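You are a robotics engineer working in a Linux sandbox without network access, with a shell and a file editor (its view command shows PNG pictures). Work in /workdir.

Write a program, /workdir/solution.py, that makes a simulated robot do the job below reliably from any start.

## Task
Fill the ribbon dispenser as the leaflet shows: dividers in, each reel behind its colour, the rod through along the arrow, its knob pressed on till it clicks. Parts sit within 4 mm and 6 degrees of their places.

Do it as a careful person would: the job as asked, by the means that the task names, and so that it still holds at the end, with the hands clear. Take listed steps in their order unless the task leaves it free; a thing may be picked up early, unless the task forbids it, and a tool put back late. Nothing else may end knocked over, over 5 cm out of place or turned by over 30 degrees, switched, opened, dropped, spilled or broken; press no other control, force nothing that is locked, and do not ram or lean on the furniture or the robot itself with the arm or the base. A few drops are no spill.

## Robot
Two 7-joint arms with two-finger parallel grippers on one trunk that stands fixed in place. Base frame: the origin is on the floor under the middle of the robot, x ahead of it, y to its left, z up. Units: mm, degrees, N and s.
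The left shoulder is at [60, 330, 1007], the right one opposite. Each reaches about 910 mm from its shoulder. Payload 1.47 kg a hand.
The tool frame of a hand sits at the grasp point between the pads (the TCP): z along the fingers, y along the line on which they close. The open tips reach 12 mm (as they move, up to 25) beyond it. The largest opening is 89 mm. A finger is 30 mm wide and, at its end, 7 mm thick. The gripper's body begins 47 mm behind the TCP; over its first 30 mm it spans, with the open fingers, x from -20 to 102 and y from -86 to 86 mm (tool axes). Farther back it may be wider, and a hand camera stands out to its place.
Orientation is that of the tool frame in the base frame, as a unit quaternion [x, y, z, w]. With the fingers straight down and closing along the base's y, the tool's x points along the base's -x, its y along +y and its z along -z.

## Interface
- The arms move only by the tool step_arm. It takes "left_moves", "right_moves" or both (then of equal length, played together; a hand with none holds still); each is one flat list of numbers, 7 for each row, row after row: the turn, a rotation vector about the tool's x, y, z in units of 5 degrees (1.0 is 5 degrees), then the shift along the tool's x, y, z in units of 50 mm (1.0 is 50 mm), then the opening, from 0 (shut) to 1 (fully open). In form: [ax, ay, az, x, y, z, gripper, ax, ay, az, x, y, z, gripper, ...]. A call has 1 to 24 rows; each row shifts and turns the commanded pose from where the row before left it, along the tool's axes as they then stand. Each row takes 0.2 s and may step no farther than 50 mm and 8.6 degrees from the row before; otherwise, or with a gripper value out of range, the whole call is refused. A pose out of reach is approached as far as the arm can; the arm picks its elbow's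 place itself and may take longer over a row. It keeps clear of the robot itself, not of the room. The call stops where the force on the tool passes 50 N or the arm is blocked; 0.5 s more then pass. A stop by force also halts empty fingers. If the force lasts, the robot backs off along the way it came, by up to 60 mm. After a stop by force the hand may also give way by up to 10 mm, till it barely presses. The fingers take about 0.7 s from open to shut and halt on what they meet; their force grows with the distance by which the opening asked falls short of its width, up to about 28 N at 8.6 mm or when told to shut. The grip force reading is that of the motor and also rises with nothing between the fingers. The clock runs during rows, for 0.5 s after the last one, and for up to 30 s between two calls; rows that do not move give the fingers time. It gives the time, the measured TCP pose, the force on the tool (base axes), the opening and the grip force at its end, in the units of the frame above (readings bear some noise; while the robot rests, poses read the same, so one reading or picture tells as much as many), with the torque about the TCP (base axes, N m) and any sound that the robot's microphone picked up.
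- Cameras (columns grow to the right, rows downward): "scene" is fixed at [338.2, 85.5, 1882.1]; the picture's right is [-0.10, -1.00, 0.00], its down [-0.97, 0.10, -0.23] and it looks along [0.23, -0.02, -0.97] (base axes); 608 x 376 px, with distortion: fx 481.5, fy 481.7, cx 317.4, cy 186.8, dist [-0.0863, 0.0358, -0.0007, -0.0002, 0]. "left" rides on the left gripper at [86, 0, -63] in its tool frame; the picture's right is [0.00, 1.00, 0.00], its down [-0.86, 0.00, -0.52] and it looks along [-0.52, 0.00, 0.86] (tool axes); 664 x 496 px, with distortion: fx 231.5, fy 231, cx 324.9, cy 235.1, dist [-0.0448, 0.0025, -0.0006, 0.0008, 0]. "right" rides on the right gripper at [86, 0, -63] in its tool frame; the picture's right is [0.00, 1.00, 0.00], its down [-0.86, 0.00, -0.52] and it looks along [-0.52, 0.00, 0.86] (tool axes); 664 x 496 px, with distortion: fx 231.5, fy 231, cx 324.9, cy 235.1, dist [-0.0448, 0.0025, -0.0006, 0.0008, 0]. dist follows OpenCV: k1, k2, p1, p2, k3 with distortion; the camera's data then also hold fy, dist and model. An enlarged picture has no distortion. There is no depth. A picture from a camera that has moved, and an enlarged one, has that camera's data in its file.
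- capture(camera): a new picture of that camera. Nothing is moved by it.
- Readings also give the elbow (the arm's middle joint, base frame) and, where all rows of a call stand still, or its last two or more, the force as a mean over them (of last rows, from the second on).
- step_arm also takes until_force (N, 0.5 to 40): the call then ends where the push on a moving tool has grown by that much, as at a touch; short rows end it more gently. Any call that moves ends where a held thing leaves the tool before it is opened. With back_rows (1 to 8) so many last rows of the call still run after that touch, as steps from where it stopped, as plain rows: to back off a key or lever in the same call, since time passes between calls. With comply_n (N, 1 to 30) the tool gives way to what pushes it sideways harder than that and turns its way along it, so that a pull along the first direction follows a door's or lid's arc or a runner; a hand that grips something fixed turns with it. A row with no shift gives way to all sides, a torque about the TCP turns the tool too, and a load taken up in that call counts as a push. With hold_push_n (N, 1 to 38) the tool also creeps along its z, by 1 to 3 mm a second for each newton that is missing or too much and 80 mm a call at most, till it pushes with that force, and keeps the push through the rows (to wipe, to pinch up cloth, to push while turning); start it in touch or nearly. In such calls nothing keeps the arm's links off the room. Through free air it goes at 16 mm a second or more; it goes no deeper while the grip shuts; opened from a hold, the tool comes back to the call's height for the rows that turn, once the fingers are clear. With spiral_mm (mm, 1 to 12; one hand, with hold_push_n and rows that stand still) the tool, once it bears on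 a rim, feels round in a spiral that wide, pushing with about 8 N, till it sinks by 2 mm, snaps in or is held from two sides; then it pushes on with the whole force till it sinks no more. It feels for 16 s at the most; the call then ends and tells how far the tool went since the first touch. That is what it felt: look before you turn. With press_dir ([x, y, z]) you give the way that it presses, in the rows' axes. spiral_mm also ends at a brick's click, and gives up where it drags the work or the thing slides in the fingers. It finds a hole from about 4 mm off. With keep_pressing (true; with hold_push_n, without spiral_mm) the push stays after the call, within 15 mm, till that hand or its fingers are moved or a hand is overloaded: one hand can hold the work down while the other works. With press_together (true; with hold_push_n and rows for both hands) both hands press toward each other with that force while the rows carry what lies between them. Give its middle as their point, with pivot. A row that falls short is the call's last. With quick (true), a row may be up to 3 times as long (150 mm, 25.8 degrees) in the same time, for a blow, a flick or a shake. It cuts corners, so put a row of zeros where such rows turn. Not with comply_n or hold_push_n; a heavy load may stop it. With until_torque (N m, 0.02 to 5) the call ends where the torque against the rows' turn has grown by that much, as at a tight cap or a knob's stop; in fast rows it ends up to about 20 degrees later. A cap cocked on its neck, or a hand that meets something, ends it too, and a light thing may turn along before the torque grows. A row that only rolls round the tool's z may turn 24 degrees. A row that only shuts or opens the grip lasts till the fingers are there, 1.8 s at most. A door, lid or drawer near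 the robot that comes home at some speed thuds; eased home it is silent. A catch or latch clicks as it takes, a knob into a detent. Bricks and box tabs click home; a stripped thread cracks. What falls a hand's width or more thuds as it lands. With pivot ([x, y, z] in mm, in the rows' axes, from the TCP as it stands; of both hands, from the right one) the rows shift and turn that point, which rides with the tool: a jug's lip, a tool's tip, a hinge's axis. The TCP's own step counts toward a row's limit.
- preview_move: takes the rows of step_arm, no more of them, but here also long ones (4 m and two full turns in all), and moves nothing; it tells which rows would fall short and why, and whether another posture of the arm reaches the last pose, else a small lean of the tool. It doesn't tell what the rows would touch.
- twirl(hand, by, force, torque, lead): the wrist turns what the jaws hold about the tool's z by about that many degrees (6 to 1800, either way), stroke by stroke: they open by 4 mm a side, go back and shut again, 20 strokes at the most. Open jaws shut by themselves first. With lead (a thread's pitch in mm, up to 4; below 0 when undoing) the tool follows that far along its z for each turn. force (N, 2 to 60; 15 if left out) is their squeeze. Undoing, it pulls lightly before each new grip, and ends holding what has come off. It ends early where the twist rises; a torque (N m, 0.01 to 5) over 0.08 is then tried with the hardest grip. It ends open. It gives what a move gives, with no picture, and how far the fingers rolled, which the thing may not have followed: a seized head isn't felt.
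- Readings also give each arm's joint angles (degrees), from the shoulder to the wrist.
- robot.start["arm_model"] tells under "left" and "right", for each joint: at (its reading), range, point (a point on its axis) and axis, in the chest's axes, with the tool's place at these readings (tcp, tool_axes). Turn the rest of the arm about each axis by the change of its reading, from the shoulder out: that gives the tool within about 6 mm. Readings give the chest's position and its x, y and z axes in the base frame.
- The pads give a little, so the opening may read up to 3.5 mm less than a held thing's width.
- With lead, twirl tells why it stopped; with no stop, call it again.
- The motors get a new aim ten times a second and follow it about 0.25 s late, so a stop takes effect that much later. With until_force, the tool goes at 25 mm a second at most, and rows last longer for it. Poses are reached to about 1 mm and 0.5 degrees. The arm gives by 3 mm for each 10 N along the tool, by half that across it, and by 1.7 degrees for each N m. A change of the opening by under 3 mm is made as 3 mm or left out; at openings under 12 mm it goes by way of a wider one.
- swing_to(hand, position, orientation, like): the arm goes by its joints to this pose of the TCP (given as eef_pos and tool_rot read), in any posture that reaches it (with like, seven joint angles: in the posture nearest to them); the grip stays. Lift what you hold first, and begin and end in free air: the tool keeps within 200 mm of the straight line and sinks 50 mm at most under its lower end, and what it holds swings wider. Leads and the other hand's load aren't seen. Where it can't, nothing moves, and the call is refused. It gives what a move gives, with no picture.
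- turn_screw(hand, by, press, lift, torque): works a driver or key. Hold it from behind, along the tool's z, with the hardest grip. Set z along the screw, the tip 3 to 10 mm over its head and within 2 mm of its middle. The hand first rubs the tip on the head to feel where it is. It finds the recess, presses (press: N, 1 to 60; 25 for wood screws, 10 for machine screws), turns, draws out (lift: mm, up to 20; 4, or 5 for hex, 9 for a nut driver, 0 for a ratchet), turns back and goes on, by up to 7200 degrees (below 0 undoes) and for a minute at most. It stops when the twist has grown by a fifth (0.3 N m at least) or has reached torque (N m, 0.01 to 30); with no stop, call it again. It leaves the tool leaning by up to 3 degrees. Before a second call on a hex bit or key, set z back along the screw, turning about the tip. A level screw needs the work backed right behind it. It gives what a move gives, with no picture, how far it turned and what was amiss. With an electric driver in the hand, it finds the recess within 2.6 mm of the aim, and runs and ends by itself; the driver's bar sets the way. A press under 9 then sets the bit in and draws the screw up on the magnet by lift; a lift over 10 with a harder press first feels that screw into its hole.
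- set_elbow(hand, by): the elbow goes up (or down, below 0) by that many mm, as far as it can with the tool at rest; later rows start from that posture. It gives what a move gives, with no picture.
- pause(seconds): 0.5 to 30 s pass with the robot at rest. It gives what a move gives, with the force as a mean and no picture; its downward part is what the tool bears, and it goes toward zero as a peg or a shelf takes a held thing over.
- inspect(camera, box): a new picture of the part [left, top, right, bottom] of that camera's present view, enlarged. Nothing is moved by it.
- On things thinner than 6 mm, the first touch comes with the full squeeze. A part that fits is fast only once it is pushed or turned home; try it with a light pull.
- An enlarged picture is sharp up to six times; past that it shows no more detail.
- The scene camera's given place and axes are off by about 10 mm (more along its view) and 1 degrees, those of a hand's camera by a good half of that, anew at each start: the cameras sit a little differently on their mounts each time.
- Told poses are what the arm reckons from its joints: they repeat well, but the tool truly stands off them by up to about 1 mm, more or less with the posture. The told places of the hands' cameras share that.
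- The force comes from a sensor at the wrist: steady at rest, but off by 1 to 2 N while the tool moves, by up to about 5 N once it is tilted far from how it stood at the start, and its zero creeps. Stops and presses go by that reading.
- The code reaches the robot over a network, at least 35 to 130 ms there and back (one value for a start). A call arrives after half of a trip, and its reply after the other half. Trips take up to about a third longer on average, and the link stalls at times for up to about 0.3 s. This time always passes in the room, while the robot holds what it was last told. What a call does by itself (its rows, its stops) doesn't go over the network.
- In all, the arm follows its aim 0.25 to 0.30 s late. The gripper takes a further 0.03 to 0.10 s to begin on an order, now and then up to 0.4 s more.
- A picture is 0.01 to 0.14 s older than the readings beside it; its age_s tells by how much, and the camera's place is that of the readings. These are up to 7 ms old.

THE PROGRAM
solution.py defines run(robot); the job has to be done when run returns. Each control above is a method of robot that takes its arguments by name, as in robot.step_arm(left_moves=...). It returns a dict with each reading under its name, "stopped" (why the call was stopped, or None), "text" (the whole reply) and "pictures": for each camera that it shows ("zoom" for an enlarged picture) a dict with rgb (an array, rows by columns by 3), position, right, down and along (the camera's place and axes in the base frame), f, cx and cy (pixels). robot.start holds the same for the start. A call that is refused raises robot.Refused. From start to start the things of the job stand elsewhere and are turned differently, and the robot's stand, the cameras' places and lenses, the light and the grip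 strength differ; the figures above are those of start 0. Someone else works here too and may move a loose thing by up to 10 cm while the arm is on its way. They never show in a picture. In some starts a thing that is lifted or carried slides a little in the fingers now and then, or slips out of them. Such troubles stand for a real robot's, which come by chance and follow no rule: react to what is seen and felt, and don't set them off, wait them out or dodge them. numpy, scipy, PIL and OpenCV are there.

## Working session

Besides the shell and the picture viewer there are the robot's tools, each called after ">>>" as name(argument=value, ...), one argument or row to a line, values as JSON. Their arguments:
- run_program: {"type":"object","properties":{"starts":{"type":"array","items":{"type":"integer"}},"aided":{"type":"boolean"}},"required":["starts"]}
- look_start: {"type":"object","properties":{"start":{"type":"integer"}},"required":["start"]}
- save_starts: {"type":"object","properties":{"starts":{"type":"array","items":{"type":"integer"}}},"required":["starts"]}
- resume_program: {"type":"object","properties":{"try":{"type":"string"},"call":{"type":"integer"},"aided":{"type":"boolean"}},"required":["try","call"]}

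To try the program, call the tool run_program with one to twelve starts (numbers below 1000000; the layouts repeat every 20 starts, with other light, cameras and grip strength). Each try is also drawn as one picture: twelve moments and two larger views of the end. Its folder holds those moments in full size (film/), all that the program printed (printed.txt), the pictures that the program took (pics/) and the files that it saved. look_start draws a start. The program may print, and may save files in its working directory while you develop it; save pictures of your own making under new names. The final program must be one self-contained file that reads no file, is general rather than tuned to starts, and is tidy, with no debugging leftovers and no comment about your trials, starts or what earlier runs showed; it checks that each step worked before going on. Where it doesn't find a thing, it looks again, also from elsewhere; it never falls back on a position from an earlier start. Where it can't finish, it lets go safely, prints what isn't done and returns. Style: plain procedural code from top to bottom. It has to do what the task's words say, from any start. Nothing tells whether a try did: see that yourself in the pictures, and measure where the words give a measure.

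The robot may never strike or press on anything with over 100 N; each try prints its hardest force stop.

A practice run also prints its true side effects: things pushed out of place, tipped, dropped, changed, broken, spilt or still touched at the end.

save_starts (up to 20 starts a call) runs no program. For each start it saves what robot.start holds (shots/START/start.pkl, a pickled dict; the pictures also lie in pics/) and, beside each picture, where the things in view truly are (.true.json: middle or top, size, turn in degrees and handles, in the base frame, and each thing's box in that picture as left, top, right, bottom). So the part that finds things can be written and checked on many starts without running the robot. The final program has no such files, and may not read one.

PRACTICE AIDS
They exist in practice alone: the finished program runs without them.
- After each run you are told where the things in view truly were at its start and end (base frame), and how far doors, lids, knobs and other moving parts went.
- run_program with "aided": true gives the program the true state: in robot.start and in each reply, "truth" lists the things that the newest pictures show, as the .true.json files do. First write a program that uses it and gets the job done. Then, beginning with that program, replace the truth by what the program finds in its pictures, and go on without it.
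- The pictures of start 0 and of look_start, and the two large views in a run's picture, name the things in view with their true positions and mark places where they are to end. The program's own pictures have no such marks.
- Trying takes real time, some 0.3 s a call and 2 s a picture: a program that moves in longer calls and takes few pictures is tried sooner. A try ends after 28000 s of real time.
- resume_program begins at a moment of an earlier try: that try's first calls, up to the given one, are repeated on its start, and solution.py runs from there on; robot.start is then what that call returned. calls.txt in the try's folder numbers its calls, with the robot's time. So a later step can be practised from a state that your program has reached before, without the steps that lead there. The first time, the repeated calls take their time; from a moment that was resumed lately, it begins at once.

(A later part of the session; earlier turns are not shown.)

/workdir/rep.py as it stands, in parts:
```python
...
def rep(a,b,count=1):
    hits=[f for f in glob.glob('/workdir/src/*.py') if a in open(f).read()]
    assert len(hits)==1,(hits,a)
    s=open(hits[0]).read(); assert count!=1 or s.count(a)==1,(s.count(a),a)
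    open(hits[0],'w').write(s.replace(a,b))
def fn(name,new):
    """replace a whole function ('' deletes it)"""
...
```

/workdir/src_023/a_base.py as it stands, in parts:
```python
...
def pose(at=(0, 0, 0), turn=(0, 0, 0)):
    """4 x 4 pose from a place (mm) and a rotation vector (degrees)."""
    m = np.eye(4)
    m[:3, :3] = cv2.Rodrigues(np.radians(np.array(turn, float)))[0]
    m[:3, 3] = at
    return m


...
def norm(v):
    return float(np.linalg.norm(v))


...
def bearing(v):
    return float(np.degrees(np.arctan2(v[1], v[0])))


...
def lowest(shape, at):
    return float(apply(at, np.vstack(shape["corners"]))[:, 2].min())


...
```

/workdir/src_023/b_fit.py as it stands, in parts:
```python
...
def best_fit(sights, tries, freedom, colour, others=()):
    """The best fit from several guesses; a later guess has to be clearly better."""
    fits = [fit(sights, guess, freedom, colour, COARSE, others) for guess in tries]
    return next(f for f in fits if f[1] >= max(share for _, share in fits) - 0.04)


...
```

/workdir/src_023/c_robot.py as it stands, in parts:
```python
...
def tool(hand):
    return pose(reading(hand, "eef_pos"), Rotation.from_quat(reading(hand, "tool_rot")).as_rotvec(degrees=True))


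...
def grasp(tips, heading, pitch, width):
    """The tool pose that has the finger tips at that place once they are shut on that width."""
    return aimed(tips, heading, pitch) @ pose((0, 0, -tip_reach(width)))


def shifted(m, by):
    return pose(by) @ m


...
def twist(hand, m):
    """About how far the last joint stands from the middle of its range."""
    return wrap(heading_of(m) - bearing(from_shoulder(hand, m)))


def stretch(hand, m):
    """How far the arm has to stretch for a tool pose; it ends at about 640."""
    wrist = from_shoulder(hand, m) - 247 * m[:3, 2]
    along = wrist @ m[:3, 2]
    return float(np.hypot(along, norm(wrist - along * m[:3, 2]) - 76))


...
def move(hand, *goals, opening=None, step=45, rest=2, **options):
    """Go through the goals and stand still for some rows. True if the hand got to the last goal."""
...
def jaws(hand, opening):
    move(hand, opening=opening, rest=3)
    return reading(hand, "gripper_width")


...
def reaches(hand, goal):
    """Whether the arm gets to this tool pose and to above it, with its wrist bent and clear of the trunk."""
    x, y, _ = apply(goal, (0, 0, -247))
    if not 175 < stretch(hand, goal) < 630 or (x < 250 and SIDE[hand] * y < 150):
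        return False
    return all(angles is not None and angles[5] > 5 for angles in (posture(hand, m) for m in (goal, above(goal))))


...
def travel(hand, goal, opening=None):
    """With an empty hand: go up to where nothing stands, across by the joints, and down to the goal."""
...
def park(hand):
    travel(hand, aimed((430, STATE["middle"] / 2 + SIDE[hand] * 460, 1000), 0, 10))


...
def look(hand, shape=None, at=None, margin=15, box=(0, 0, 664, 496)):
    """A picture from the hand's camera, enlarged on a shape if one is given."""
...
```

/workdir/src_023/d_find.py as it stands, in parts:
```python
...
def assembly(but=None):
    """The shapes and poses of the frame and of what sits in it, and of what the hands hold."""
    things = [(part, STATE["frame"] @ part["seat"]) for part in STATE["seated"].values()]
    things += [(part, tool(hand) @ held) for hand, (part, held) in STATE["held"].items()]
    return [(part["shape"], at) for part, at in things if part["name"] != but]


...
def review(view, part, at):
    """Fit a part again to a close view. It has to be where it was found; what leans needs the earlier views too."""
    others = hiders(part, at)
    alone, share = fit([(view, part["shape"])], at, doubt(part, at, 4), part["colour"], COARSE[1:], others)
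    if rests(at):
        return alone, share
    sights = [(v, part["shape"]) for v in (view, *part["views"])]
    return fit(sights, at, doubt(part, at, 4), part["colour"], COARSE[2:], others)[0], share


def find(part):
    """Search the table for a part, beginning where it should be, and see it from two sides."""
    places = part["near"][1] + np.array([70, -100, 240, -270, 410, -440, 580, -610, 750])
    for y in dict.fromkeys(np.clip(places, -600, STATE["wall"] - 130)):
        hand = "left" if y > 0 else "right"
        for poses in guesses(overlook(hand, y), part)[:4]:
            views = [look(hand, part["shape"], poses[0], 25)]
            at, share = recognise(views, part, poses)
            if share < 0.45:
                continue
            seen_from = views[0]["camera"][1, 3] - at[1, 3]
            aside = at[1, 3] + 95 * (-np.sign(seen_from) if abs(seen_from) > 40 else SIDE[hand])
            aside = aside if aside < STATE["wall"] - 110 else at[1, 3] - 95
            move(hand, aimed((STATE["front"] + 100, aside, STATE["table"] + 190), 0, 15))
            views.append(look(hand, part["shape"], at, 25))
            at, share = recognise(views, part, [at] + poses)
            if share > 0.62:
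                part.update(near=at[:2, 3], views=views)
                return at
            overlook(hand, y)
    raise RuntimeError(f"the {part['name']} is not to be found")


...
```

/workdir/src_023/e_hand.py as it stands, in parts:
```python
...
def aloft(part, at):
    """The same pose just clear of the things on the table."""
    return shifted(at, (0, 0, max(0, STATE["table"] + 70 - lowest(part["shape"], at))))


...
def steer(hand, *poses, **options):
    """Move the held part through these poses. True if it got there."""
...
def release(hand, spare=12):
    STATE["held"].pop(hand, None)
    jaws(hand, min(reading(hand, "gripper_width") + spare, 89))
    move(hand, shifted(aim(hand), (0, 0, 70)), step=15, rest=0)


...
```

```bash
cd /workdir; cat src/f_steps.py src/z_run.py; cat dev.py devmode.sh final.sh res.py lg2.sh
```

```text
# ---------------------------------------------------------------- the steps of the job

def find_frame():
    """Search for the frame; its x stays at the end that it was nearer to."""
    part = new_part("frame", "frame", 0, STATE["frame"][1, 3])
    at = find(part)
    at = at if at[:3, 0] @ STATE["frame"][:3, 0] > 0 else at @ ABOUT
    STATE["frame"], STATE["seated"]["frame"] = pose(at[:3, 3], (0, 0, bearing(at[:3, 0]))), part


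def workplace(rod):
    """Where the frame is filled: between the trays, arrow to the right, its line passing beside the rod's forks."""
    room = (STATE["heights"] < 1) | over_frame(GRID, 20)
    band = room[abs(GRID[:, 0, 0] - STATE["front"] - 190) < 110].mean(0) > 0.75
    walls, y = GRID[0, ~band, 1], STATE["frame"][1, 3]
    middle = (walls[walls > y].min() + walls[walls < y].max()) / 2
    places = [pose((rod[0, 3] + x, middle + y, STATE["table"] + AXIS), (0, 0, -90))
              for x in (50, -55) for y in (0, -10, 10)]
    ends = [(KINDS[kind], pose((x, 0, 50))) for kind, x in (("divider", SLOTS[-1]), ("reel", BAYS[0]))]
    return min(places, key=lambda at: max(605, *(stretch(kind["hand"], at @ end @ kind["grip"]) for kind, end in ends)))


def move_frame(goal):
    """Grip the frame across, lift it just over the trays' rims, bring it to the goal and turn it there."""
    frame, part = STATE["frame"], STATE["seated"]["frame"]
    choices = [(hand, grasp((x, 0, -24), heading, 0, 74)) for x in (0, -25, 25, -50, 50, -75, 75)
               for hand in HANDS for heading in (0, 180)]
    for hand, grip in sorted(choices, key=lambda c: abs(c[1][0, 3]) + stretch(c[0], frame @ c[1]) / 20):
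        first, last = twist(hand, frame @ grip), twist(hand, goal @ grip)
        if abs(last - first) < 215 and abs(first) < 170 and all(reaches(hand, m @ grip) for m in (frame, goal)):
            break
    else:
        raise RuntimeError("no hand reaches the frame")
    park(OTHER[hand])
    travel(hand, shifted(frame @ grip, (0, 0, 130)), 89)
    locate_frame(hand)
    frame = STATE["frame"]
    go(hand, shifted(frame @ grip, (0, 0, 50)), rest=1)
    if not move(hand, frame @ grip, step=10, until_force=5) or abs(jaws(hand, 0) - 74) > 3:
        raise RuntimeError("the fingers did not shut on the frame")
    STATE["held"][hand] = (part, inv(grip))
    lifted = shifted(frame, (0, 0, 18))
    steer(hand, lifted, shifted(lifted, (*(goal - frame)[:2, 3], 0)), shifted(goal, (0, 0, 18)), step=16)
    steer(hand, shifted(aim(hand) @ inv(grip), (0, 0, -19)), step=4, until_force=4)
    frame = tool(hand) @ inv(grip)
    STATE["frame"] = pose((*frame[:2, 3], goal[2, 3]), (0, 0, bearing(frame[:3, 0])))
    release(hand, 15)


def prepare():
    """Read the label and bring the frame to where it is filled. Gives the colours along the arrow."""
    survey()
    rod = find(new_part("rod", "rod", 0, 250))
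    find_frame()
    if STATE["frame"][0, 1] < 0:
        STATE["frame"] = STATE["frame"] @ ABOUT
    STATE["workplace"] = workplace(rod)
    STATE["middle"] = STATE["workplace"][1, 3]
    label = read_label()
    if label is None:
        STATE["frame"] = STATE["frame"] @ ABOUT
        move_frame(STATE["workplace"])
        label = read_label()
    if label is None:
        raise RuntimeError("the label can't be read")
    colours, arrow = label
    STATE["table"] = STATE["frame"][2, 3] - AXIS
    if arrow < 0:
        STATE["frame"] = STATE["frame"] @ ABOUT
    return colours[::int(arrow)]


def overview(hand):
    """See the whole frame from this hand's side; search for it if it is gone, and bring it back to its place."""
    for _ in range(5):
        try:
            off = inv(STATE["workplace"]) @ STATE["frame"]
            if norm(off[:2, 3]) > 30 or abs(off[1, 3]) > 12 or abs(bearing(off[:3, 0])) > 4:
                move_frame(STATE["workplace"])
            park(OTHER[hand])
            travel(hand, viewpoint(STATE["frame"][:3, 3], -90 * SIDE[hand], 25, 270, 18), 89)
            before, view = STATE["frame"], locate_frame(hand)
            if norm((STATE["frame"] - before)[:3, 3]) < 8:
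                return view
        except RuntimeError as trouble:
            let_go(trouble)
            find_frame()
    raise RuntimeError("the frame does not stay in its place")


def check(hand, parts):
    """Look at the frame. A part counts as seated once it sits true in its place, and until it is plainly off it.
    A divider or the knob also has to have been felt to go home."""
    view = overview(hand)
    for part in parts:
        seat = STATE["frame"] @ part["seat"]
        at, share = fit([(view, part["shape"])], seat, part["play"], part["colour"], COARSE[1:], assembly(part["name"]))
        off = inv(seat) @ at
        if share > 0.45 and norm(off[:2, 3]) < 3.2 and abs(off[2, 3]) < 3.5 and off[0, 0] > np.cos(np.radians(5.5)):
            if part["kind"] in ("reel", "rod") or part.get("home"):
                STATE["seated"][part["name"]] = part
        elif (share < 0.38 or share > 0.6 and norm(off[:2, 3]) > 4) and not STATE["threaded"]:
            STATE["seated"].pop(part["name"], None)
            part["home"] = False


def insert_divider(part):
    """The left hand lowers it into its slot while the right one watches how it sits in the fingers."""
    fetch(part)
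    carry("left", STATE["frame"] @ part["seat"])
    travel("right", viewpoint(apply(STATE["frame"] @ part["seat"], (0, 0, 20)), 90, 50, 230), 89)
    for shifts in ((0, 0.7, -0.7), (0, 1.2, -1.2)):
        steer("left", STATE["frame"] @ part["seat"] @ pose((0, 0, 28)), step=10, until_force=3)
        views = [locate_frame("left"), look("left", DIVIDER, STATE["frame"] @ part["seat"], 25)]
        STATE["frame"] = fit_frame(views, FINE)[0]
        regard("left", witness("right", DIVIDER, tool("left") @ STATE["held"]["left"][1])[1:])
        seat = STATE["frame"] @ part["seat"]
        for x in shifts:
            steer("left", seat @ pose((x, 0, 20)), step=5, rest=1)
            steer("left", seat @ pose((x, 0, -1)), step=3, until_force=3)
            if (inv(seat) @ tool("left") @ STATE["held"]["left"][1])[2, 3] < 2.8:
                part["home"] = True
                return release("left", 16)
    raise RuntimeError(f"the {part['name']} does not go into its slot")


def insert_reel(part):
    """The right hand sets it between the dividers, where the fingers have only a little room."""
    fetch(part)
    carry("right", STATE["frame"] @ part["seat"])
    at, share = fit_frame([look("right", FRAME, STATE["frame"])])
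    if share < 0.45 or abs((inv(STATE["frame"]) @ at)[1, 3]) > 3:
        raise RuntimeError("the frame is not where it was")
    seat = STATE["frame"] @ part["seat"]
    for height in (50, 34):
        go("right", seat @ pose((0, 0, height)) @ part["grip"], step=8, until_force=4)
    regard("right")
    slid = (part["grip"] @ STATE["held"]["right"][1])[:3, 3]
    for x in slid[0] - np.clip(slid[0], -1, 1) + np.array([0, 1, -1, 2, -2]):
        steer("right", seat @ pose((x, 0, 32)), step=5, rest=1)
        steer("right", seat @ pose((x, 0, -1)), step=4, until_force=3)
        if (inv(seat) @ tool("right") @ STATE["held"]["right"][1])[2, 3] < 5:
            return release("right", 11)
    raise RuntimeError(f"the {part['name']} does not go down between the dividers")


def rod_line(depth):
    """The rod's pose with its tip so far into the frame."""
    return STATE["frame"] @ pose((depth - HALF - ROD_LENGTH, 0, 0))


def clear_line(knob):
    """Lay the knob aside if it lies where the rod and the hand on it have to pass."""
    for _ in range(3):
        at = find(knob)
        x, y, _ = apply(inv(STATE["frame"]), at[:3, 3])
        if abs(y) > 42 or not -HALF - ROD_LENGTH - 80 < x < 0:
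            return
        pick(knob, at, passing_grips(knob, face_hole(knob, at)))
    raise RuntimeError("the knob stays in the rod's way")


def start_rod(part):
    """The left hand threads the rod most of the way; the right one watches its tip, then that the frame stays put."""
    fetch(part)
    carry("left", rod_line(-25))
    for heights in ((35, 0), (0,), (0,), (0,)):
        for height in heights:
            if not steer("left", shifted(rod_line(-25), (0, 0, height)), step=8, until_force=3):
                raise RuntimeError("the rod met something before the frame")
            views, tip = [], apply(rod_line(-25), (ROD_LENGTH, 0, height))
            for heading, slope in ((65, 15), (50, 45)):
                places = [viewpoint(tip, heading + turn, slope, 240) for turn in (0, 6, 12, 18)]
                travel("right", max(places, key=lambda m: reaches("right", m)), 89)
                views += witness("right", REEL, pose(tip))
            regard("left", views)
        travel("right", viewpoint(STATE["frame"][:3, 3], 90, 35, 290, 18))
        line, first = rod_line(0), watch_frame(STATE["frame"])
        seen, offset = first, STATE["frame"] @ inv(first)
        steer("left", line @ pose((-6, 0, 0)), step=8)
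        for depth in (12, 50, 90, 130, 170, 205):
            there = steer("left", line @ pose((depth, 0, 0)), step=8, until_force=5)
            before, seen = seen, watch_frame(seen)
            if not there or norm((seen - before)[:3, 3]) > 7:
                break
        STATE["frame"] = offset @ seen
        if (inv(rod_line(0)) @ tool("left") @ STATE["held"]["left"][1])[0, 3] > 150:
            STATE["threaded"] = True
            return release("left", 16)
        steer("left", rod_line(-25), step=10)
        STATE["frame"] = offset @ watch_frame(seen)
    raise RuntimeError("the rod does not go through")


def watch_frame(before):
    """The frame as the right camera sees it now; the rod may have pushed or pulled it along."""
    view = look("right", FRAME, before, 40)
    tries = [before @ pose((x, 0, 0)) for x in (0, 8, -8, 16, -16, 24, 32, 40)]
    at, share = best_fit([(view, FRAME)], tries, (4, 4, 1, 0.15, 0.15, 3), "frame", assembly("frame"))
    return at if share > 0.5 else before


def behind_head(depth):
    """The tool pose at which the shut left fingers just touch the rod's head."""
    return rod_line(depth) @ grasp((-18 - 15, 0, -9), 180, 0, 0)


def insert_rod(part):
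    """Thread the rod, then push it home with shut fingers, so that it finds the last hole by itself."""
    if not STATE["threaded"]:
        clear_line(part["knob"])
        start_rod(part)
        overview("left")
    travel("left", shifted(behind_head(135), (0, 0, 50)), 0)
    go("left", behind_head(135), step=10, until_force=4)
    move("left", behind_head(ROD_LENGTH + 0.5), step=8, until_force=6)
    move("left", shifted(aim("left"), (0, 10, 0)), shifted(aim("left"), (0, 10, 70)), step=15)


def press_knob(part):
    """The right hand presses the knob on till it snaps, against the left one behind the rod's head."""
    fetch(part)
    carry("right", STATE["frame"] @ part["seat"] @ pose((24, 0, 0)))
    travel("left", shifted(behind_head(ROD_LENGTH - 8), (0, 0, 50)), 0)
    go("left", behind_head(ROD_LENGTH - 8), behind_head(ROD_LENGTH), step=8)
    steer("right", STATE["frame"] @ part["seat"] @ pose((24, 0, 0)), step=8, until_force=3)
    for _ in range(3):
        locate_frame("right")
        regard("right")
        seat, STATE["heard"] = STATE["frame"] @ part["seat"], ""
        idle = reading("right", "ft_force")[1]
        steer("right", seat @ pose((18, 0, 0)), step=5, rest=1)
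        for gap in range(3, -30, -3):
            steer("right", seat @ pose((gap, 0, 0)), step=2, until_force=25)
            if "snap" in STATE["heard"] or abs(reading("right", "ft_force")[1] - idle) > 26:
                break
        if "snap" in STATE["heard"]:
            part["home"] = True
            move("left", behind_head(ROD_LENGTH - 25), step=4)
            travelled = (inv(seat) @ tool("right") @ STATE["held"]["right"][1])[0, 3]
            STATE["frame"] = STATE["frame"] @ pose((travelled, 0, 0))
            return release("right", 16)
        steer("right", seat @ pose((24, 0, 0)), step=5)
        steer("right", seat @ pose((24, 0, 0)))
    raise RuntimeError("the knob does not click")


def begin(robot):
    STATE.clear()
    STATE.update(robot=robot, reading=dict(robot.start), heard="", table=740.0, front=380, middle=0, seated={}, held={},
                 failed=[], threaded=False, frame=pose((500, 0, 776), (0, 0, -90)),
                 heights=np.full(GRID.shape[:2], 62.0), opening={hand: 1.0 for hand in HANDS},
                 mount={hand: MOUNT for hand in HANDS}, white={hand: np.ones(3, np.float32) for hand in HANDS})
    STATE.update(aim={hand: tool(hand) for hand in HANDS}, workplace=STATE["frame"])


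def persist(step, *arguments):
    """Do a step; after a trouble, let go and begin it anew."""
    for _ in range(6):
        try:
            return step(*arguments)
        except RuntimeError as trouble:
            let_go(trouble)
    raise RuntimeError("too many troubles")


def install(part, parts):
    """Put the part in, and look whether it and those before it sit in their places."""
    steps = {"divider": insert_divider, "reel": insert_reel, "rod": insert_rod, "knob": press_knob}
    try:
        steps[part["kind"]](part)
    except RuntimeError as trouble:
        let_go(trouble)
    persist(check, part["hand"], parts)


def run(robot):
    begin(robot)
    parts, tries = [], []
    try:
        for hand in HANDS:
            park(OTHER[hand])
            persist(calibrate, hand)
        colours = persist(prepare)
        left, right = STATE["middle"] + 260, STATE["middle"] - 270
        parts += [new_part(f"divider {n}", "divider", x, left) for n, x in enumerate(SLOTS[::-1], 1)]
        parts += [new_part(f"{colour} reel", "reel", x, right, colour=colour) for colour, x in zip(colours, BAYS)]
        knob = new_part("knob", "knob", HALF + 10.5, left)
        parts += [new_part("rod", "rod", -HALF, left, knob=knob), knob]
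        persist(overview, "left")
        while missing := [index for index, part in enumerate(parts) if part["name"] not in STATE["seated"]]:
            tries.append(missing[0])
            if tries.count(missing[0]) > 8:
                raise RuntimeError(f"the {parts[missing[0]]['name']} does not go into its place")
            install(parts[missing[0]], parts[:max(tries) + 1])
        print("The dispenser is filled.")
    except RuntimeError as trouble:
        undone = [part["name"] for part in parts if part["name"] not in STATE["seated"]] or ["everything"]
        print(f"Stopped: {trouble}. Not done: {', '.join(undone)}.")
    try:
        let_go()
    except RuntimeError as trouble:
        print(f"The hands are not clear: {trouble}.")
"""development helpers: loads src/*.py into one namespace"""
import glob,pickle,sys,time,types,os,linecache
from mont import mont
def source(): return ''.join(open(f).read() for f in sorted(glob.glob('/workdir/%s/*.py'%os.environ.get('SRC','src'))))
sol=types.ModuleType('sol'); _s=source(); linecache.cache['sol']=(len(_s),None,_s.splitlines(True),'sol'); exec(compile(_s,'sol','exec'),sol.__dict__)
globals().update({k:v for k,v in sol.__dict__.items() if not k.startswith('__')})
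np.set_printoptions(precision=2,suppress=True,linewidth=200)
def overlay(v,items,scale=1):
    a=np.clip(v['rgb'],0,255).astype(np.uint8)[...,::-1].copy()
    if scale!=1: a=cv2.resize(a,None,fx=scale,fy=scale,interpolation=cv2.INTER_CUBIC)
    for s,M,*o in items:
        P,u,n,out=sol.seen_edges(v,s,M,list(o[0] if o else [])+list(v.get('hidden by',[])))
        for p,m,k in zip(u,n,out):
            t=m[::-1]*[1,-1]*1.5; p=(p+.5)*scale-.5
            cv2.line(a,tuple(((p-t)*16).astype(int)),tuple(((p+t)*16).astype(int)),(255,0,255) if k else (255,255,0),1,cv2.LINE_AA,4)
    return a
def fmt(M): return '[%.1f %.1f %.1f|%.1f %.1f %.1f]'%(*M[:3,3],*Rotation.from_matrix(M[:3,:3]).as_euler('xyz',degrees=True))
def fmte(M): return '[%.2f %.2f %.2f|%.2f %.2f %.2f]'%(*M[:3,3],*turn_of(M))
D={'n':0,'fit':0,'truth':[],'f':None,'views':{}}
def log(*a):
    if D['f'] is None: D['f']=open('log.txt','w',buffering=1); print(os.getcwd(),file=D['f'])
    print(*a,file=D['f'])
def name_of(s): return next((k for k in('FRAME','DIVIDER','REEL','ROD','KNOB') if getattr(sol,k) is s),'shape')
def caller():
    return next(sys._getframe(k).f_code.co_name for k in range(3,9) if sys._getframe(k).f_code.co_name not in('go','steer','f','jaws','move'))
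def hook():
    import warnings; warnings.simplefilter('ignore'); cv2.setNumThreads(1)
    o=dict(sol.__dict__); os.makedirs('ov',exist_ok=True)
    import json,random
    INJ=json.load(open('/workdir/inject.json')) if os.path.exists('/workdir/inject.json') else {}
    def inject(kw):
        st=[f.f_code.co_name for f,_ in __import__('traceback').walk_stack(None)]
        hand=next(k[:-6] for k in kw if k.endswith('_moves'))
        if 'carry' not in st or hand not in sol.STATE['held'] or 'let_go' in st: return False
        if 'rng' not in D: D['rng']=random.Random(str(sol.STATE['robot'].start['right_eef_pos'])+str(INJ.get('seed'))); D['drops']={}
        kind=sol.STATE['held'][hand][0]['kind']; rows=np.reshape(kw[hand+'_moves'],(-1,7)); R=D['rng']
        if D['drops'].get(kind,0)>=INJ.get('max',1) or R.random()>INJ.get(kind,0)*(INJ.get('lift',1) if 'lift' in st else INJ.get('carry',1)): return False
        k=len(rows) if 'lift' in st or R.random()<INJ.get('end',.5) else R.randint(2,len(rows)); D['drops'][kind]=D['drops'].get(kind,0)+1
        w=min((reading(hand,'gripper_width')+R.uniform(9,14))/89,1)
        o['call']('step_arm',**{hand+'_moves':rows[:k].ravel().tolist()}); D['n']+=1
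        kw[hand+'_moves']=[0,0,0,0,0,0,w]*3+[0]*21; log('INJECT',kind,'lift' if 'lift' in st else 'carry',D['n']+1); print('(injected drop: %s)'%kind); return True
    def call(name,**kw):
        hit=name=='step_arm' and INJ and inject(kw)
        r=o['call'](name,**kw); D['n']+=1
        if hit: r['stopped']='injected'
        if r.get('truth') is not None and r.get('pictures'): 
            D['truth']=r['truth']; K=D.setdefault('known',[])
            for t in r['truth']:
                same=[k for k in K if k[0]==t['name']]; c=np.array(t['centre']); row=[t['name'],c,t.get('yaw'),t.get('tilt')]
                k=min(same,key=lambda k:norm(k[1]-c)) if same else None
                if k is None or norm(k[1]-c)>4:
                    if k is not None and 'divider' not in t['name']: K[:]=[u for u in K if u is not k]
                    K.append(row); log('   TRUE',D['n'],t['name'],t['centre'],t.get('yaw'),t.get('tilt'),'new' if k is None else 'was %s'%k[1])
        if r.get('stopped') or 'sound' in r.get('text','').lower() or 'heard' in r.get('text','').lower(): log('   ! call',D['n'],r.get('stopped'),[l for l in r['text'].splitlines() if 'sound' in l.lower() or 'heard' in l.lower()])
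        return r
    def move(hand,*goals,**kw):
        ok=o['move'](hand,*goals,**kw); M=tool(hand); j=reading(hand,'joint angles')
        e=''
        if goals: e='err %s %s'%(M[:3,3]-goals[-1][:3,3],turn_of(M@inv(goals[-1])))
        log(' c%d %s %s:'%(D['n'],caller(),hand[0]),M[:3,3].round(1),'h%.0f'%wrap(heading_of(M)),e,'w',reading(hand,'gripper_width'),'F',reading(hand,'ft_force'),'j',np.round(j).astype(int),'' if ok else 'STOP')
        return ok
    def look(hand,*a,**kw):
        v=o['look'](hand,*a,**kw); v['n']=D['n']; v['truth']=D['truth']; v['hand']=hand
        pickle.dump({**v,'rgb':cv2.imencode('.png',np.clip(v['rgb'],0,255).round().astype(np.uint8))[1],'hsv':None,'over frame':None,'tints':{},'state':{k:STATE.get(k) for k in('front','back','wall','table','frame','middle','workplace')},'seated':[(p['name'],p['kind'],p['seat']) for p in STATE['seated'].values()],'tool':tool(hand),'w':reading(hand,'gripper_width')},open('ov/%03d.pkl'%D['n'],'wb'))
        return v
    def fit(sights,at,freedom,colour,spreads,others=()):
        M,q=o['fit'](sights,at,freedom,colour,spreads,others); who=sys._getframe(1).f_code.co_name
        who=sys._getframe(2).f_code.co_name if who in('<genexpr>','fit_frame') else who
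        if who in('best_fit','recognise','judge'): return M,q
        if who=='check': D.setdefault('chk',[]).append('%.2f/%.1f'%(q,norm((inv(at)@M)[:3,3]))); return M,q
        return report(who,sights,at,colour,others,M,q)
    def best_fit(sights,guesses,freedom,colour,others=()):
        M,q=o['best_fit'](sights,guesses,freedom,colour,others); return report(sys._getframe(1).f_code.co_name,sights,guesses[0],colour,others,M,q)
    def recognise(views,part,poses):
        M,q=o['recognise'](views,part,poses); return report('recognise',[(v,part['shape']) for v in views],poses[0],part['colour'],sol.assembly(part['name']),M,q)
    def report(who,sights,at,colour,others,M,q):
        D['fit']+=1; nm=name_of(sights[0][1])
        key={'FRAME':'frame','DIVIDER':'divider','REEL':colour+' satin','ROD':'ribbon rod','KNOB':'knob'}.get(nm,'?')
        c=apply(M,[(0,0,-8) if nm=='FRAME' else (0,0,-3) if nm=='DIVIDER' else (118.5,0,0) if nm=='ROD' else (0,0,0)])[0]
        T=sorted([t for t in sights[-1][0].get('truth') or [] if key in t['name']],key=lambda t:norm(t['centre']-c))
        log(' fit%d %s %s pics %s q%.2f'%(D['fit'],who,nm,[v['n'] for v,_ in sights],q),fmt(M),'moved',fmte(inv(at)@M),('vs truth %s yaw %s tilt %s'%((c-T[0]['centre']).round(1),T[0].get('yaw'),T[0].get('tilt'))) if T else '')
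        for v,s in sights: cv2.imwrite('ov/f%03d_%03d.jpg'%(D['fit'],v['n']),overlay(v,[(s,M,others)]))
        return M,q
    sol.call,sol.move,sol.look,sol.fit,sol.best_fit,sol.recognise=call,move,look,fit,best_fit,recognise
    def loud(*a): print(*a); log('PRINT',*a)
    sol.print=loud
    def traced(n):
        def f(*a,**k):
            if n==INJ.get('stop'): print('(dev stop)'); raise KeyboardInterrupt
            log('>>',n,*[x['name'] if isinstance(x,dict) and 'name' in x else x for x in a if isinstance(x,(str,dict))]); r=o[n](*a,**k)
            if n=='read_label': log('<<',n,r)
            if n=='check': log('<< check',len(STATE['seated'])-1,*D.pop('chk',[]))
            if n=='survey': log('<<',[(k,round(STATE[k])) for k in('front','back','wall')])
            if n in('workplace','free_spot','find','face_hole'): log('<<',n,None if r is None else fmt(r))
            return r
        return f
    for n in('survey','find','read_label','workplace','move_frame','check','insert_divider','insert_reel','insert_rod','clear_line','take','free_spot','put_down','let_go','face_hole','nudge','start_rod','press_knob'): setattr(sol,n,traced(n))
    globals().update(call=call,move=move,look=look,fit=fit)
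def loadview(run,n):
    v=pickle.load(open('%s/ov/%03d.pkl'%(run,n),'rb')); v['rgb']=cv2.imdecode(v['rgb'],1).astype(np.float32)
    v['hsv']=cv2.cvtColor(cv2.GaussianBlur(v['rgb'],(0,0),.9)/255,cv2.COLOR_RGB2HSV); v['size']=np.array(v['rgb'].shape[1::-1])
    v['over frame']=sol.silhouette(v,sol.FRAME,v['state']['frame'],0,v['size'])>0; return v
#!/bin/bash
cd /workdir; cp devrun.py solution.py
#!/bin/bash
cd /workdir; cat src/*.py > solution.py; python -c "import solution" && wc -l solution.py
"""summary of a run from the logs"""
import sys,glob,re
for d in sorted(glob.glob('/workdir/runs/%03d_*'%int(sys.argv[1])),key=lambda d:int(d.split('start')[1])):
    L=open(d+'/log.txt').read()
    print(d.split('_')[1],open(d+'/calls.txt').read().splitlines()[-1].split()[:2],re.findall(r'PRINT (.*)',L))
#!/bin/bash
# terse log: lg2.sh RUN START FROM TO
W=400 /workdir/lg.sh "$@" | grep -v -E ' judge |witness FRAME|insert_divider FRAME|^ c[0-9]+ find|^>> let_go|^>> find|^>> free_spot' | sed -E 's/ err \[[^]]*\]//; s/; the commanded.*//; s/ pics / /; s/ yaw / y/; s/ tilt / t/; s/ribbon //; s/DIVIDER/DIV/; s/\.0\b//g' | awk '/locate_frame/ && !/q0.[0-7]/{next} {print}' | cut -c1-${W:-130}
```

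```bash
cd /workdir; ls runs | wc -l; ls runs/023_start110 | head -20; grep -h "TRUE" runs/023_start100/log.txt | grep new | awk '{$1="";$2="";print}' | sed 's/\[.*//' | sort | uniq -c; grep -H "TRUE" runs/0{1[0-9],2[0-9]}_*/log.txt | grep -E 'tray|leaflet|rack|fork' | grep was | cut -c1-170 | head -40; df -h /workdir | tail -1
```

```text
119
calls.txt
film
film.png
log.txt
ov
pics
printed.txt
solution.py
      1   blue satin reel 
      1   dispenser frame 
      1   green satin reel 
      1   orange satin reel 
      1   pink parts tray 
      1   purple satin reel 
      1   red satin reel 
      1   ribbon dispenser leaflet 
      1   ribbon divider 
      1   ribbon rod 
      1   rod end knob 
      1   white reel tray 
      1   yellow satin reel 
      1   yellow t-shirt 
runs/011_start6/log.txt:   TRUE 328 pink parts tray [619.0, 490.0, 752.0] -97.0 0 was [585. 280. 752.]
runs/012_start1/log.txt:   TRUE 621 pink parts tray [484.0, 226.0, 752.0] -90.0 0 was [485. 230. 752.]
runs/014_start7/log.txt:   TRUE 471 pink parts tray [689.0, 177.0, 752.0] -90.0 0 was [685. 180. 752.]
runs/015_start7/log.txt:   TRUE 389 pink parts tray [714.0, 104.0, 783.0] -77.0 11 was [685. 180. 752.]
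runs/016_start17/log.txt:   TRUE 520 pink parts tray [499.0, 209.0, 783.0] 90.0 12 was [635. 180. 752.]
runs/016_start17/log.txt:   TRUE 531 pink parts tray [499.0, 200.0, 759.0] 91.0 3 was [499. 209. 783.]
runs/016_start17/log.txt:   TRUE 544 pink parts tray [499.0, 156.0, 759.0] 90.0 3 was [499. 200. 759.]
runs/016_start17/log.txt:   TRUE 546 pink parts tray [499.0, 119.0, 759.0] 90.0 3 was [499. 156. 759.]
runs/016_start17/log.txt:   TRUE 546 white reel tray [640.0, -401.0, 746.0] -91.0 0 was [ 639. -394.  746.]
runs/016_start17/log.txt:   TRUE 548 pink parts tray [496.0, 158.0, 759.0] 91.0 3 was [499. 119. 759.]
runs/016_start17/log.txt:   TRUE 565 pink parts tray [497.0, 119.0, 760.0] 91.0 3 was [496. 158. 759.]
runs/016_start17/log.txt:   TRUE 567 pink parts tray [497.0, 81.0, 760.0] 91.0 3 was [497. 119. 760.]
runs/016_start17/log.txt:   TRUE 567 white reel tray [648.0, -431.0, 746.0] -86.0 0 was [ 640. -401.  746.]
runs/016_start17/log.txt:   TRUE 569 pink parts tray [495.0, 119.0, 760.0] 91.0 3 was [497.  81. 760.]
runs/016_start17/log.txt:   TRUE 586 pink parts tray [495.0, 72.0, 760.0] 91.0 3 was [495. 119. 760.]
runs/016_start17/log.txt:   TRUE 586 white reel tray [650.0, -439.0, 746.0] -85.0 0 was [ 648. -431.  746.]
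runs/016_start17/log.txt:   TRUE 588 pink parts tray [493.0, 99.0, 760.0] 91.0 3 was [495.  72. 760.]
runs/016_start17/log.txt:   TRUE 605 pink parts tray [494.0, 64.0, 761.0] 91.0 3 was [493.  99. 760.]
runs/016_start17/log.txt:   TRUE 605 white reel tray [652.0, -445.0, 746.0] -84.0 0 was [ 650. -439.  746.]
runs/016_start17/log.txt:   TRUE 607 pink parts tray [491.0, 92.0, 760.0] 91.0 3 was [494.  64. 761.]
runs/016_start17/log.txt:   TRUE 618 pink parts tray [491.0, 92.0, 752.0] 92.0 0 was [491.  92. 760.]
runs/016_start17/log.txt:   TRUE 631 pink parts tray [489.0, 111.0, 752.0] 93.0 0 was [491.  92. 752.]
runs/016_start17/log.txt:   TRUE 665 pink parts tray [493.0, 208.0, 752.0] 91.0 0 was [489. 111. 752.]
runs/016_start17/log.txt:   TRUE 721 white reel tray [689.0, -442.0, 746.0] -84.0 0 was [ 652. -445.  746.]
runs/016_start6/log.txt:   TRUE 460 pink parts tray [549.0, 293.0, 779.0] 90.0 10 was [585. 280. 752.]
runs/016_start6/log.txt:   TRUE 471 pink parts tray [551.0, 291.0, 760.0] 91.0 3 was [549. 293. 779.]
runs/016_start6/log.txt:   TRUE 484 pink parts tray [551.0, 246.0, 760.0] 91.0 3 was [551. 291. 760.]
runs/016_start6/log.txt:   TRUE 486 pink parts tray [551.0, 209.0, 760.0] 91.0 3 was [551. 246. 760.]
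runs/016_start6/log.txt:   TRUE 488 pink parts tray [549.0, 248.0, 760.0] 91.0 3 was [551. 209. 760.]
runs/016_start6/log.txt:   TRUE 505 pink parts tray [550.0, 204.0, 760.0] 91.0 3 was [549. 248. 760.]
runs/016_start6/log.txt:   TRUE 507 pink parts tray [549.0, 167.0, 760.0] 91.0 3 was [550. 204. 760.]
runs/016_start6/log.txt:   TRUE 507 white reel tray [579.0, -351.0, 746.0] -89.0 0 was [ 580. -310.  746.]
runs/016_start6/log.txt:   TRUE 509 pink parts tray [549.0, 197.0, 760.0] 91.0 3 was [549. 167. 760.]
runs/016_start6/log.txt:   TRUE 526 pink parts tray [550.0, 164.0, 761.0] 91.0 3 was [549. 197. 760.]
runs/016_start6/log.txt:   TRUE 528 pink parts tray [549.0, 124.0, 760.0] 91.0 3 was [550. 164. 761.]
runs/016_start6/log.txt:   TRUE 528 white reel tray [576.0, -394.0, 746.0] -89.0 0 was [ 579. -351.  746.]
runs/016_start6/log.txt:   TRUE 530 pink parts tray [547.0, 155.0, 760.0] 91.0 3 was [549. 124. 760.]
runs/016_start6/log.txt:   TRUE 547 pink parts tray [547.0, 120.0, 761.0] 91.0 3 was [547. 155. 760.]
runs/016_start6/log.txt:   TRUE 549 pink parts tray [547.0, 81.0, 761.0] 91.0 3 was [547. 120. 761.]
runs/016_start6/log.txt:   TRUE 549 white reel tray [572.0, -436.0, 746.0] -89.0 0 was [ 576. -394.  746.]
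/dev/vda        252G   15G   67G  18% /
```

```bash
cd /workdir; cat rep.py lint.py lg.sh; cat runs/023_start110/printed.txt | head -30; grep -H "TRUE" runs/0{1[0-9],2[0-9]}_*/log.txt | grep -E 'frame' | grep was | awk -F: '{c[$1]++} END{for(k in c) print k,c[k]}' | sort | awk '$2>2' | head -60
```

```text
import glob,re
def rep(a,b,count=1):
    hits=[f for f in glob.glob('/workdir/src/*.py') if a in open(f).read()]
    assert len(hits)==1,(hits,a)
    s=open(hits[0]).read(); assert count!=1 or s.count(a)==1,(s.count(a),a)
    open(hits[0],'w').write(s.replace(a,b))
def fn(name,new):
    """replace a whole function ('' deletes it)"""
    for f in glob.glob('/workdir/src/*.py'):
        s=open(f).read(); m=re.search(r'^def %s\(.*?(?=^\S|\Z)'%name,s,re.S|re.M)
        if m:
            tail=re.search(r'\n*\Z',m.group(0)).group(0)
            open(f,'w').write(s[:m.start()]+(new.strip('\n')+tail if new else '')+s[m.end():]); return
    raise KeyError(name)
import dev,ast,builtins
src=dev.source(); t=ast.parse(src)
names=set(dev.sol.__dict__)|set(dir(builtins))
used={n.id for n in ast.walk(t) if isinstance(n,ast.Name) and isinstance(n.ctx,ast.Load)}
for f in t.body:
    if isinstance(f,ast.FunctionDef):
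        st={n.id for n in ast.walk(f) if isinstance(n,ast.Name) and not isinstance(n.ctx,ast.Load)}
        loc=st|{a.arg for n in ast.walk(f) if isinstance(n,ast.arguments) for a in n.args+n.kwonlyargs+[x for x in(n.vararg,n.kwarg) if x]}|{n.name for n in ast.walk(f) if isinstance(n,ast.ExceptHandler)}
        ld={n.id for n in ast.walk(f) if isinstance(n,ast.Name) and isinstance(n.ctx,ast.Load)}
        if ld-loc-names: print('undefined',f.name,ld-loc-names)
        if loc-ld-{'_'}: print('unused local',f.name,loc-ld-{'_'})
        if loc&set(dev.sol.__dict__): print('shadow',f.name,loc&set(dev.sol.__dict__))
        if f.name not in used and f.name!='run': print('unused',f.name)
for i,l in enumerate(src.splitlines(),1):
    if len(l)>120: print('long',i,len(l),l.strip()[:50])
print(len(src.splitlines()),'lines')
#!/bin/bash
# lg.sh RUN START FROM TO : compact log
awk "/$3/,/${4:-ZZZZ}/" /workdir/runs/$(printf %03d $1)_start$2/log.txt | grep -v -E '^ c[0-9]+ (travel|calibrate|release) ' | sed 's/the force on the tool changed.*got/F/; s/ j \[.*\]//; s/\] \[[^]]*\] w/] w/; s/ moved \[[^]]*\]//; s/ vs truth/ vs/; s/  */ /g' | cut -c1-${W:-170}
Trouble: the divider 1 slipped out.
Trouble: the divider 1 slipped out.
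Trouble: the two cameras see the frame at different places.
Trouble: the fingers met something beside the divider 2.
Trouble: the fingers met something beside the divider 2.
Trouble: the fingers did not shut on the divider 2.
Trouble: the fingers did not shut on the divider 2.
Trouble: the fingers did not shut on the divider 2.
Trouble: the frame is not where it was.
Trouble: the frame is not where it was.
Trouble: the two cameras see the frame at different places.
Trouble: the divider 3 does not go into its slot.
Trouble: the two cameras see the frame at different places.
Trouble: the divider 4 does not go into its slot.
Trouble: the two cameras see the frame at different places.
Trouble: the fingers did not shut on the divider 4.
Trouble: the divider 5 is not to be found.
Trouble: the divider 5 is not to be found.
Trouble: the divider 5 is not to be found.
Trouble: the divider 5 is not to be found.
Trouble: the fingers met something beside the divider 5.
Trouble: the divider 5 is not to be found.
Trouble: the frame is not where it was.
Trouble: the frame is not where it was.
Trouble: the divider 3 does not go into its slot.
Trouble: the divider 3 does not go into its slot.
Trouble: the divider 5 does not go into its slot.
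Stopped: the divider 5 does not go into its place. Not done: divider 5, blue reel, yellow reel, red reel, green reel, purple reel, orange reel, rod, knob.
runs/011_start1/log.txt 4
runs/011_start2/log.txt 4
runs/011_start3/log.txt 4
runs/011_start4/log.txt 4
runs/011_start5/log.txt 5
runs/011_start6/log.txt 5
runs/011_start7/log.txt 4
runs/011_start9/log.txt 4
runs/012_start1/log.txt 3
runs/015_start0/log.txt 3
runs/015_start5/log.txt 4
runs/016_start17/log.txt 7
runs/016_start6/log.txt 6
runs/016_start7/log.txt 3
runs/017_start16/log.txt 5
runs/017_start17/log.txt 3
runs/018_start10/log.txt 3
runs/018_start12/log.txt 5
runs/020_start1/log.txt 7
runs/020_start3/log.txt 4
runs/021_start5/log.txt 3
runs/022_start5/log.txt 3
runs/023_start109/log.txt 3
runs/023_start110/log.txt 12
```

```bash
cd /workdir; cat > t40.py <<'E'
import glob,re,sys,numpy as np
for d in sorted(glob.glob('runs/0*')):
    if int(d[5:8])<int(sys.argv[1]): continue
    try: L=open(d+'/log.txt').read().splitlines()
    except: continue
    taken=set(); 
    for l in L:
        if l.startswith('>> take'): taken.add(l.split()[3] if 'reel' in l else l.split()[3])
        if l.startswith('>> move_frame'): taken.add('frame')
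        m=re.match(r'\s+TRUE (\d+) (.*?) \[(.*?)\] (\S+) (\S+) was \[(.*?)\]',l)
        if m:
            n=m.group(2); a=np.array([float(x) for x in m.group(3).split(',')]); b=np.array([float(x) for x in m.group(6).split()])
            if 'divider' in n: continue
            if not any(t in n for t in taken) and np.linalg.norm(a-b)>8: print(d[5:],m.group(1),n,a,b)
E
python t40.py 17 | head -40
```

```text
017_start16 296 ribbon rod [647. 251. 763.] [644. 230. 763.]
017_start16 296 rod end knob [587. 214. 762.] [585. 190. 762.]
017_start16 296 pink parts tray [688. 250. 752.] [685. 230. 752.]
018_start10 122 rod end knob [432. 307. 762.] [431. 296. 762.]
023_start110 99 ribbon rod [490. 288. 763.] [490. 335. 763.]
023_start110 99 rod end knob [428. 253. 762.] [430. 296. 762.]
023_start110 99 pink parts tray [530. 285. 752.] [531. 335. 752.]
023_start110 310 ribbon rod [532. 292. 760.] [504. 294. 760.]
023_start110 310 rod end knob [459. 258. 762.] [430. 262. 762.]
023_start110 310 pink parts tray [561. 291. 752.] [531. 292. 752.]
```

```bash
cd /workdir; grep -n -A9 '>> move_frame' runs/023_start110/log.txt | grep -E 'move_frame|release|! call' | sed -E 's/ j \[.*\]//' | cut -c1-200 | head -40; grep -h 'move_frame [lr]' runs/023_start10[0-9]/log.txt | grep STOP | sed -E 's/ j \[.*\]//' | cut -c1-160 | head
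```

```text
64:>> move_frame
68- c62 move_frame l: [466.1  31.7 818.2] h102 err [-0.3   0.53 -0.11] [-0.02 -0.05  0.31] w 88.9 F [-0.3, 0.0, -0.3] 
69- c63 move_frame l: [466.4  31.  768.8] h102 err [ 0.   -0.17  0.49] [-0.02 -0.05  0.31] w 88.9 F [-0.1, -0.1, 0.0] 
70- c64 move_frame l: [466.3  30.9 769. ] h102  w 74.1 F [-0.1, -0.2, 0.1] 
71- c66 move_frame l: [541.4  30.8 786.5] h-90 err [-0.02 -1.2   0.11] [-0.08  0.08  0.16] w 74.1 F [0.1, 0.0, -2.1] 
72-   ! call 67 stopped in row 7 (left hand): the force on the tool changed by as much as was asked; the commanded pose now lies on the row's line, as far along as the tool got []
73- c67 move_frame l: [541.3  31.3 769.4] h-90 err [-0.11 -0.1   1.96] [-0.04  0.04  0.08] w 74.1 F [0.2, -0.2, -1.7] STOP
199:>> move_frame
203- c166 move_frame r: [537.7  -4.4 818.2] h-90 err [-0.07 -0.15 -0.53] [-0.1   0.26 -0.06] w 88.9 F [-0.2, 0.2, 0.0] 
204- c167 move_frame r: [537.5  -4.8 769.2] h-90 err [-0.27 -0.55  0.47] [-0.26 -0.22 -0.06] w 88.9 F [-0.1, 0.2, 0.4] 
205- c168 move_frame r: [537.5  -4.8 769.3] h-90  w 74.1 F [0.1, 0.5, 0.1] 
206- c169 move_frame r: [541.9  32.8 789.3] h-90 err [0.48 0.8  2.91] [ 0.16 -0.32  0.16] w 74.1 F [-1.0, -1.0, 3.4] STOP
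207-   ! call 170 stopped in row 2 (right hand): the force on the tool changed by as much as was asked; the commanded pose now lies on the row's line, as far along as the tool got []
208- c170 move_frame r: [542.1  33.3 789.7] h-90 err [ 0.2  0.5 19.4] [0.08 0.24 0.  ] w 74.1 F [-0.4, 0.1, 1.1] STOP
411:>> move_frame
414- c322 move_frame l: [559.1  17.8 825.4] h82 err [0.13 0.09 0.12] [ 0.06  0.41 -0.19] w 88.9 F [0.1, -0.3, -0.5] 
415- c323 move_frame l: [558.5  17.8 775.9] h82 err [-0.47  0.09  0.62] [-0.03  0.33 -0.11] w 88.9 F [0.0, -0.6, -0.5] 
416- c324 move_frame l: [558.6  17.7 776.1] h82  w 74.1 F [0.3, -0.6, -0.3] 
417- c325 move_frame l: [541.2  32.3 786.1] h90 err [-0.22  0.3  -0.29] [ 0.16 -0.32  0.08] w 74.1 F [-0.1, -0.3, -2.6] 
418-   ! call 326 stopped in row 5 (left hand): the force on the tool changed by as much as was asked; the commanded pose now lies on the row's line, as far along as the tool got []
419- c326 move_frame l: [541.8  31.5 776.5] h90 err [ 0.49 -0.65  9.26] [-0.   -0.08  0.04] w 74.1 F [-0.2, -0.5, -2.8] STOP
420- c327 release l: [541.3  32.3 776.6] h90  w 88.5 F [0.1, -0.3, -0.4] 
1494:>> move_frame
1498- c1571 move_frame r: [459.4 -11.3 821.6] h-48 err [-0.54 -0.09 -0.38] [-0.2  -0.01  0.08] w 88.5 F [-0.9, 2.8, -0.8] 
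1499- c1572 move_frame r: [459.8 -10.6 771.7] h-48 err [-0.14  0.61 -0.28] [0.15 0.21 0.08] w 88.5 F [-0.7, 2.8, -1.1] 
1500- c1573 move_frame r: [459.9 -10.6 771.9] h-48  w 74.5 F [-1.0, 2.7, -0.8] 
1501- c1574 move_frame r: [542.   31.4 786. ] h-90 err [ 0.58 -0.6  -0.39] [-0.   -0.16  0.16] w 74.5 F [-0.8, 2.6, -3.2] 
1502-   ! call 1575 stopped in row 5 (right hand): the force on the tool changed by as much as was asked; the commanded pose now lies on the row's line, as far along as the tool got []
1503- c1575 move_frame r: [541.6  31.7 776.6] h-90 err [-0.11  0.    9.41] [ 0.16  0.08 -0.41] w 74.1 F [-0.5, 2.6, -2.9] STOP
 c68 move_frame r: [538.5  25.9 768.2] h90 err [-0.    0.1   1.11] [0.28 0.12 0.08] w 73.8 F [0.0, -0.1, -1.5] STOP
 c64 move_frame r: [538.8 -66.1 768.4] h90 err [-0.02 -0.05  1.16] [-0.2   0.12  0.16] w 73.9 F [-0.2, -0.1, -1.9] STOP
```

```bash
cd /workdir; cat > e1.py <<'E'
from rep import *
# memory
rep('''sights = [(v, part["shape"]) for v in (view, *part["views"])]''','''sights = [(v, part["shape"]) for v in (view, *STATE["views"])]''')
rep('''                part.update(near=at[:2, 3], views=views)
''','''                part["near"], STATE["views"] = at[:2, 3], views
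''')
# clearance
rep('''    """The same pose just clear of the things on the table."""
    return shifted(at, (0, 0, max(0, STATE["table"] + 70 - lowest(part["shape"], at))))''',
'''    """The same pose clear of the things on the table; a divider is gripped so deep that it may come to hang lower."""
    clear = 90 if part["kind"] == "divider" else 72
    return shifted(at, (0, 0, max(0, STATE["table"] + clear - lowest(part["shape"], at))))''')
fn('locate_frame','''
def sight_frame(hand, before, margin):
    """Look at the frame where it stood; it may have slid along. Gives the view, its pose and how well that fits."""
    view = look(hand, FRAME, before, margin)
    for reach in (16, 48):
        tries = [before @ pose((x, 0, 0)) for x in sorted(range(-reach, reach + 1, 8), key=abs)]
        at, share = best_fit([(view, FRAME)], tries, (4, 4, 1, 0.15, 0.15, 3), "frame", assembly("frame"))
        if share > 0.75:
            break
    return view, at, share


def locate_frame(hand):
    """Fit the frame where it was last seen; it has to be there still."""
    view, at, share = sight_frame(hand, STATE["frame"], 28)
    if share < 0.57:
        raise RuntimeError("the frame is not where it was")
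    STATE["frame"] = at
    return view
''')
fn('watch_frame','''
def watch_frame(before):
    """The frame as the right camera sees it now; the rod may have pushed or pulled it along."""
    _, at, share = sight_frame("right", before, 40)
    return at if share > 0.5 else before
''')
fn('move_frame','''
def move_frame():
    """Grip the frame across, lift it just over the trays' rims, bring it to its workplace and turn it there.
    Where it comes down on something, it is tried a little farther along."""
    frame, goal, part = STATE["frame"], STATE["workplace"], STATE["seated"]["frame"]
    choices = [(hand, grasp((x, 0, -24), heading, 0, 74)) for x in (0, -25, 25, -50, 50, -75, 75)
               for hand in HANDS for heading in (0, 180)]
    for hand, grip in sorted(choices, key=lambda c: abs(c[1][0, 3]) + stretch(c[0], frame @ c[1]) / 20):
        first, last = twist(hand, frame @ grip), twist(hand, goal @ grip)
        if abs(last - first) < 215 and abs(first) < 170 and all(reaches(hand, m @ grip) for m in (frame, goal)):
            break
    else:
        raise RuntimeError("no hand reaches the frame")
    park(OTHER[hand])
    travel(hand, shifted(frame @ grip, (0, 0, 130)), 89)
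    locate_frame(hand)
    frame = STATE["frame"]
    go(hand, shifted(frame @ grip, (0, 0, 50)), rest=1)
    if not move(hand, frame @ grip, step=10, until_force=5) or abs(jaws(hand, 0) - 74) > 3:
        raise RuntimeError("the fingers did not shut on the frame")
    STATE["held"][hand] = (part, inv(grip))
    lifted, back = shifted(frame, (0, 0, 19)), np.copysign(1, (inv(goal) @ frame)[0, 3])
    steer(hand, lifted, shifted(lifted, (*(goal - frame)[:2, 3], 0)), step=16, rest=0)
    for x in (0, 15, -15, 30, -30, 0):
        STATE["workplace"] = goal @ pose((back * x, 0, 0))
        steer(hand, shifted(STATE["workplace"], (0, 0, 19)), step=16)
        steer(hand, shifted(STATE["workplace"], (0, 0, -1)), step=4, until_force=4)
        frame = tool(hand) @ inv(grip)
        if frame[2, 3] < goal[2, 3] + 4:
            break
        steer(hand, shifted(STATE["workplace"], (0, 0, 21)), step=8, rest=0)
    else:
        steer(hand, goal, step=4, until_force=4)
    STATE["frame"] = pose((*frame[:2, 3], goal[2, 3]), (0, 0, bearing(frame[:3, 0])))
    release(hand, 15)
''')
rep('move_frame(STATE["workplace"])','move_frame()',2)
rep('''            if norm(off[:2, 3]) > 30 or abs(off[1, 3]) > 12 or abs(bearing(off[:3, 0])) > 4:''','''            if (abs(off[:3, 3]) > (30, 12, 4.5)).any() or abs(bearing(off[:3, 0])) > 4:''')
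E
python e1.py; python lint.py; grep -h 'locate_frame FRAME' runs/0{19,20,21,22,23}_*/log.txt | grep -v -E 'xxx' | sed -E 's/.* q([0-9.]+) \[[-0-9.]+ [-0-9.]+ ([0-9.]+)\|.*/\1 \2/' | awk '{printf "%.1f\n",int($2*2)/2}' | sort -n | uniq -c
```

```text
1566 lines
      6 774.0
     43 774.5
    164 775.0
    393 775.5
    245 776.0
     92 776.5
     12 777.0
      7 777.5
      6 778.0
     13 778.5
     13 779.0
     16 779.5
      3 780.0
      2 780.5
      3 781.5
      1 782.5
      1 783.0grep: runs/019_*/log.txt: No such file or directory
```

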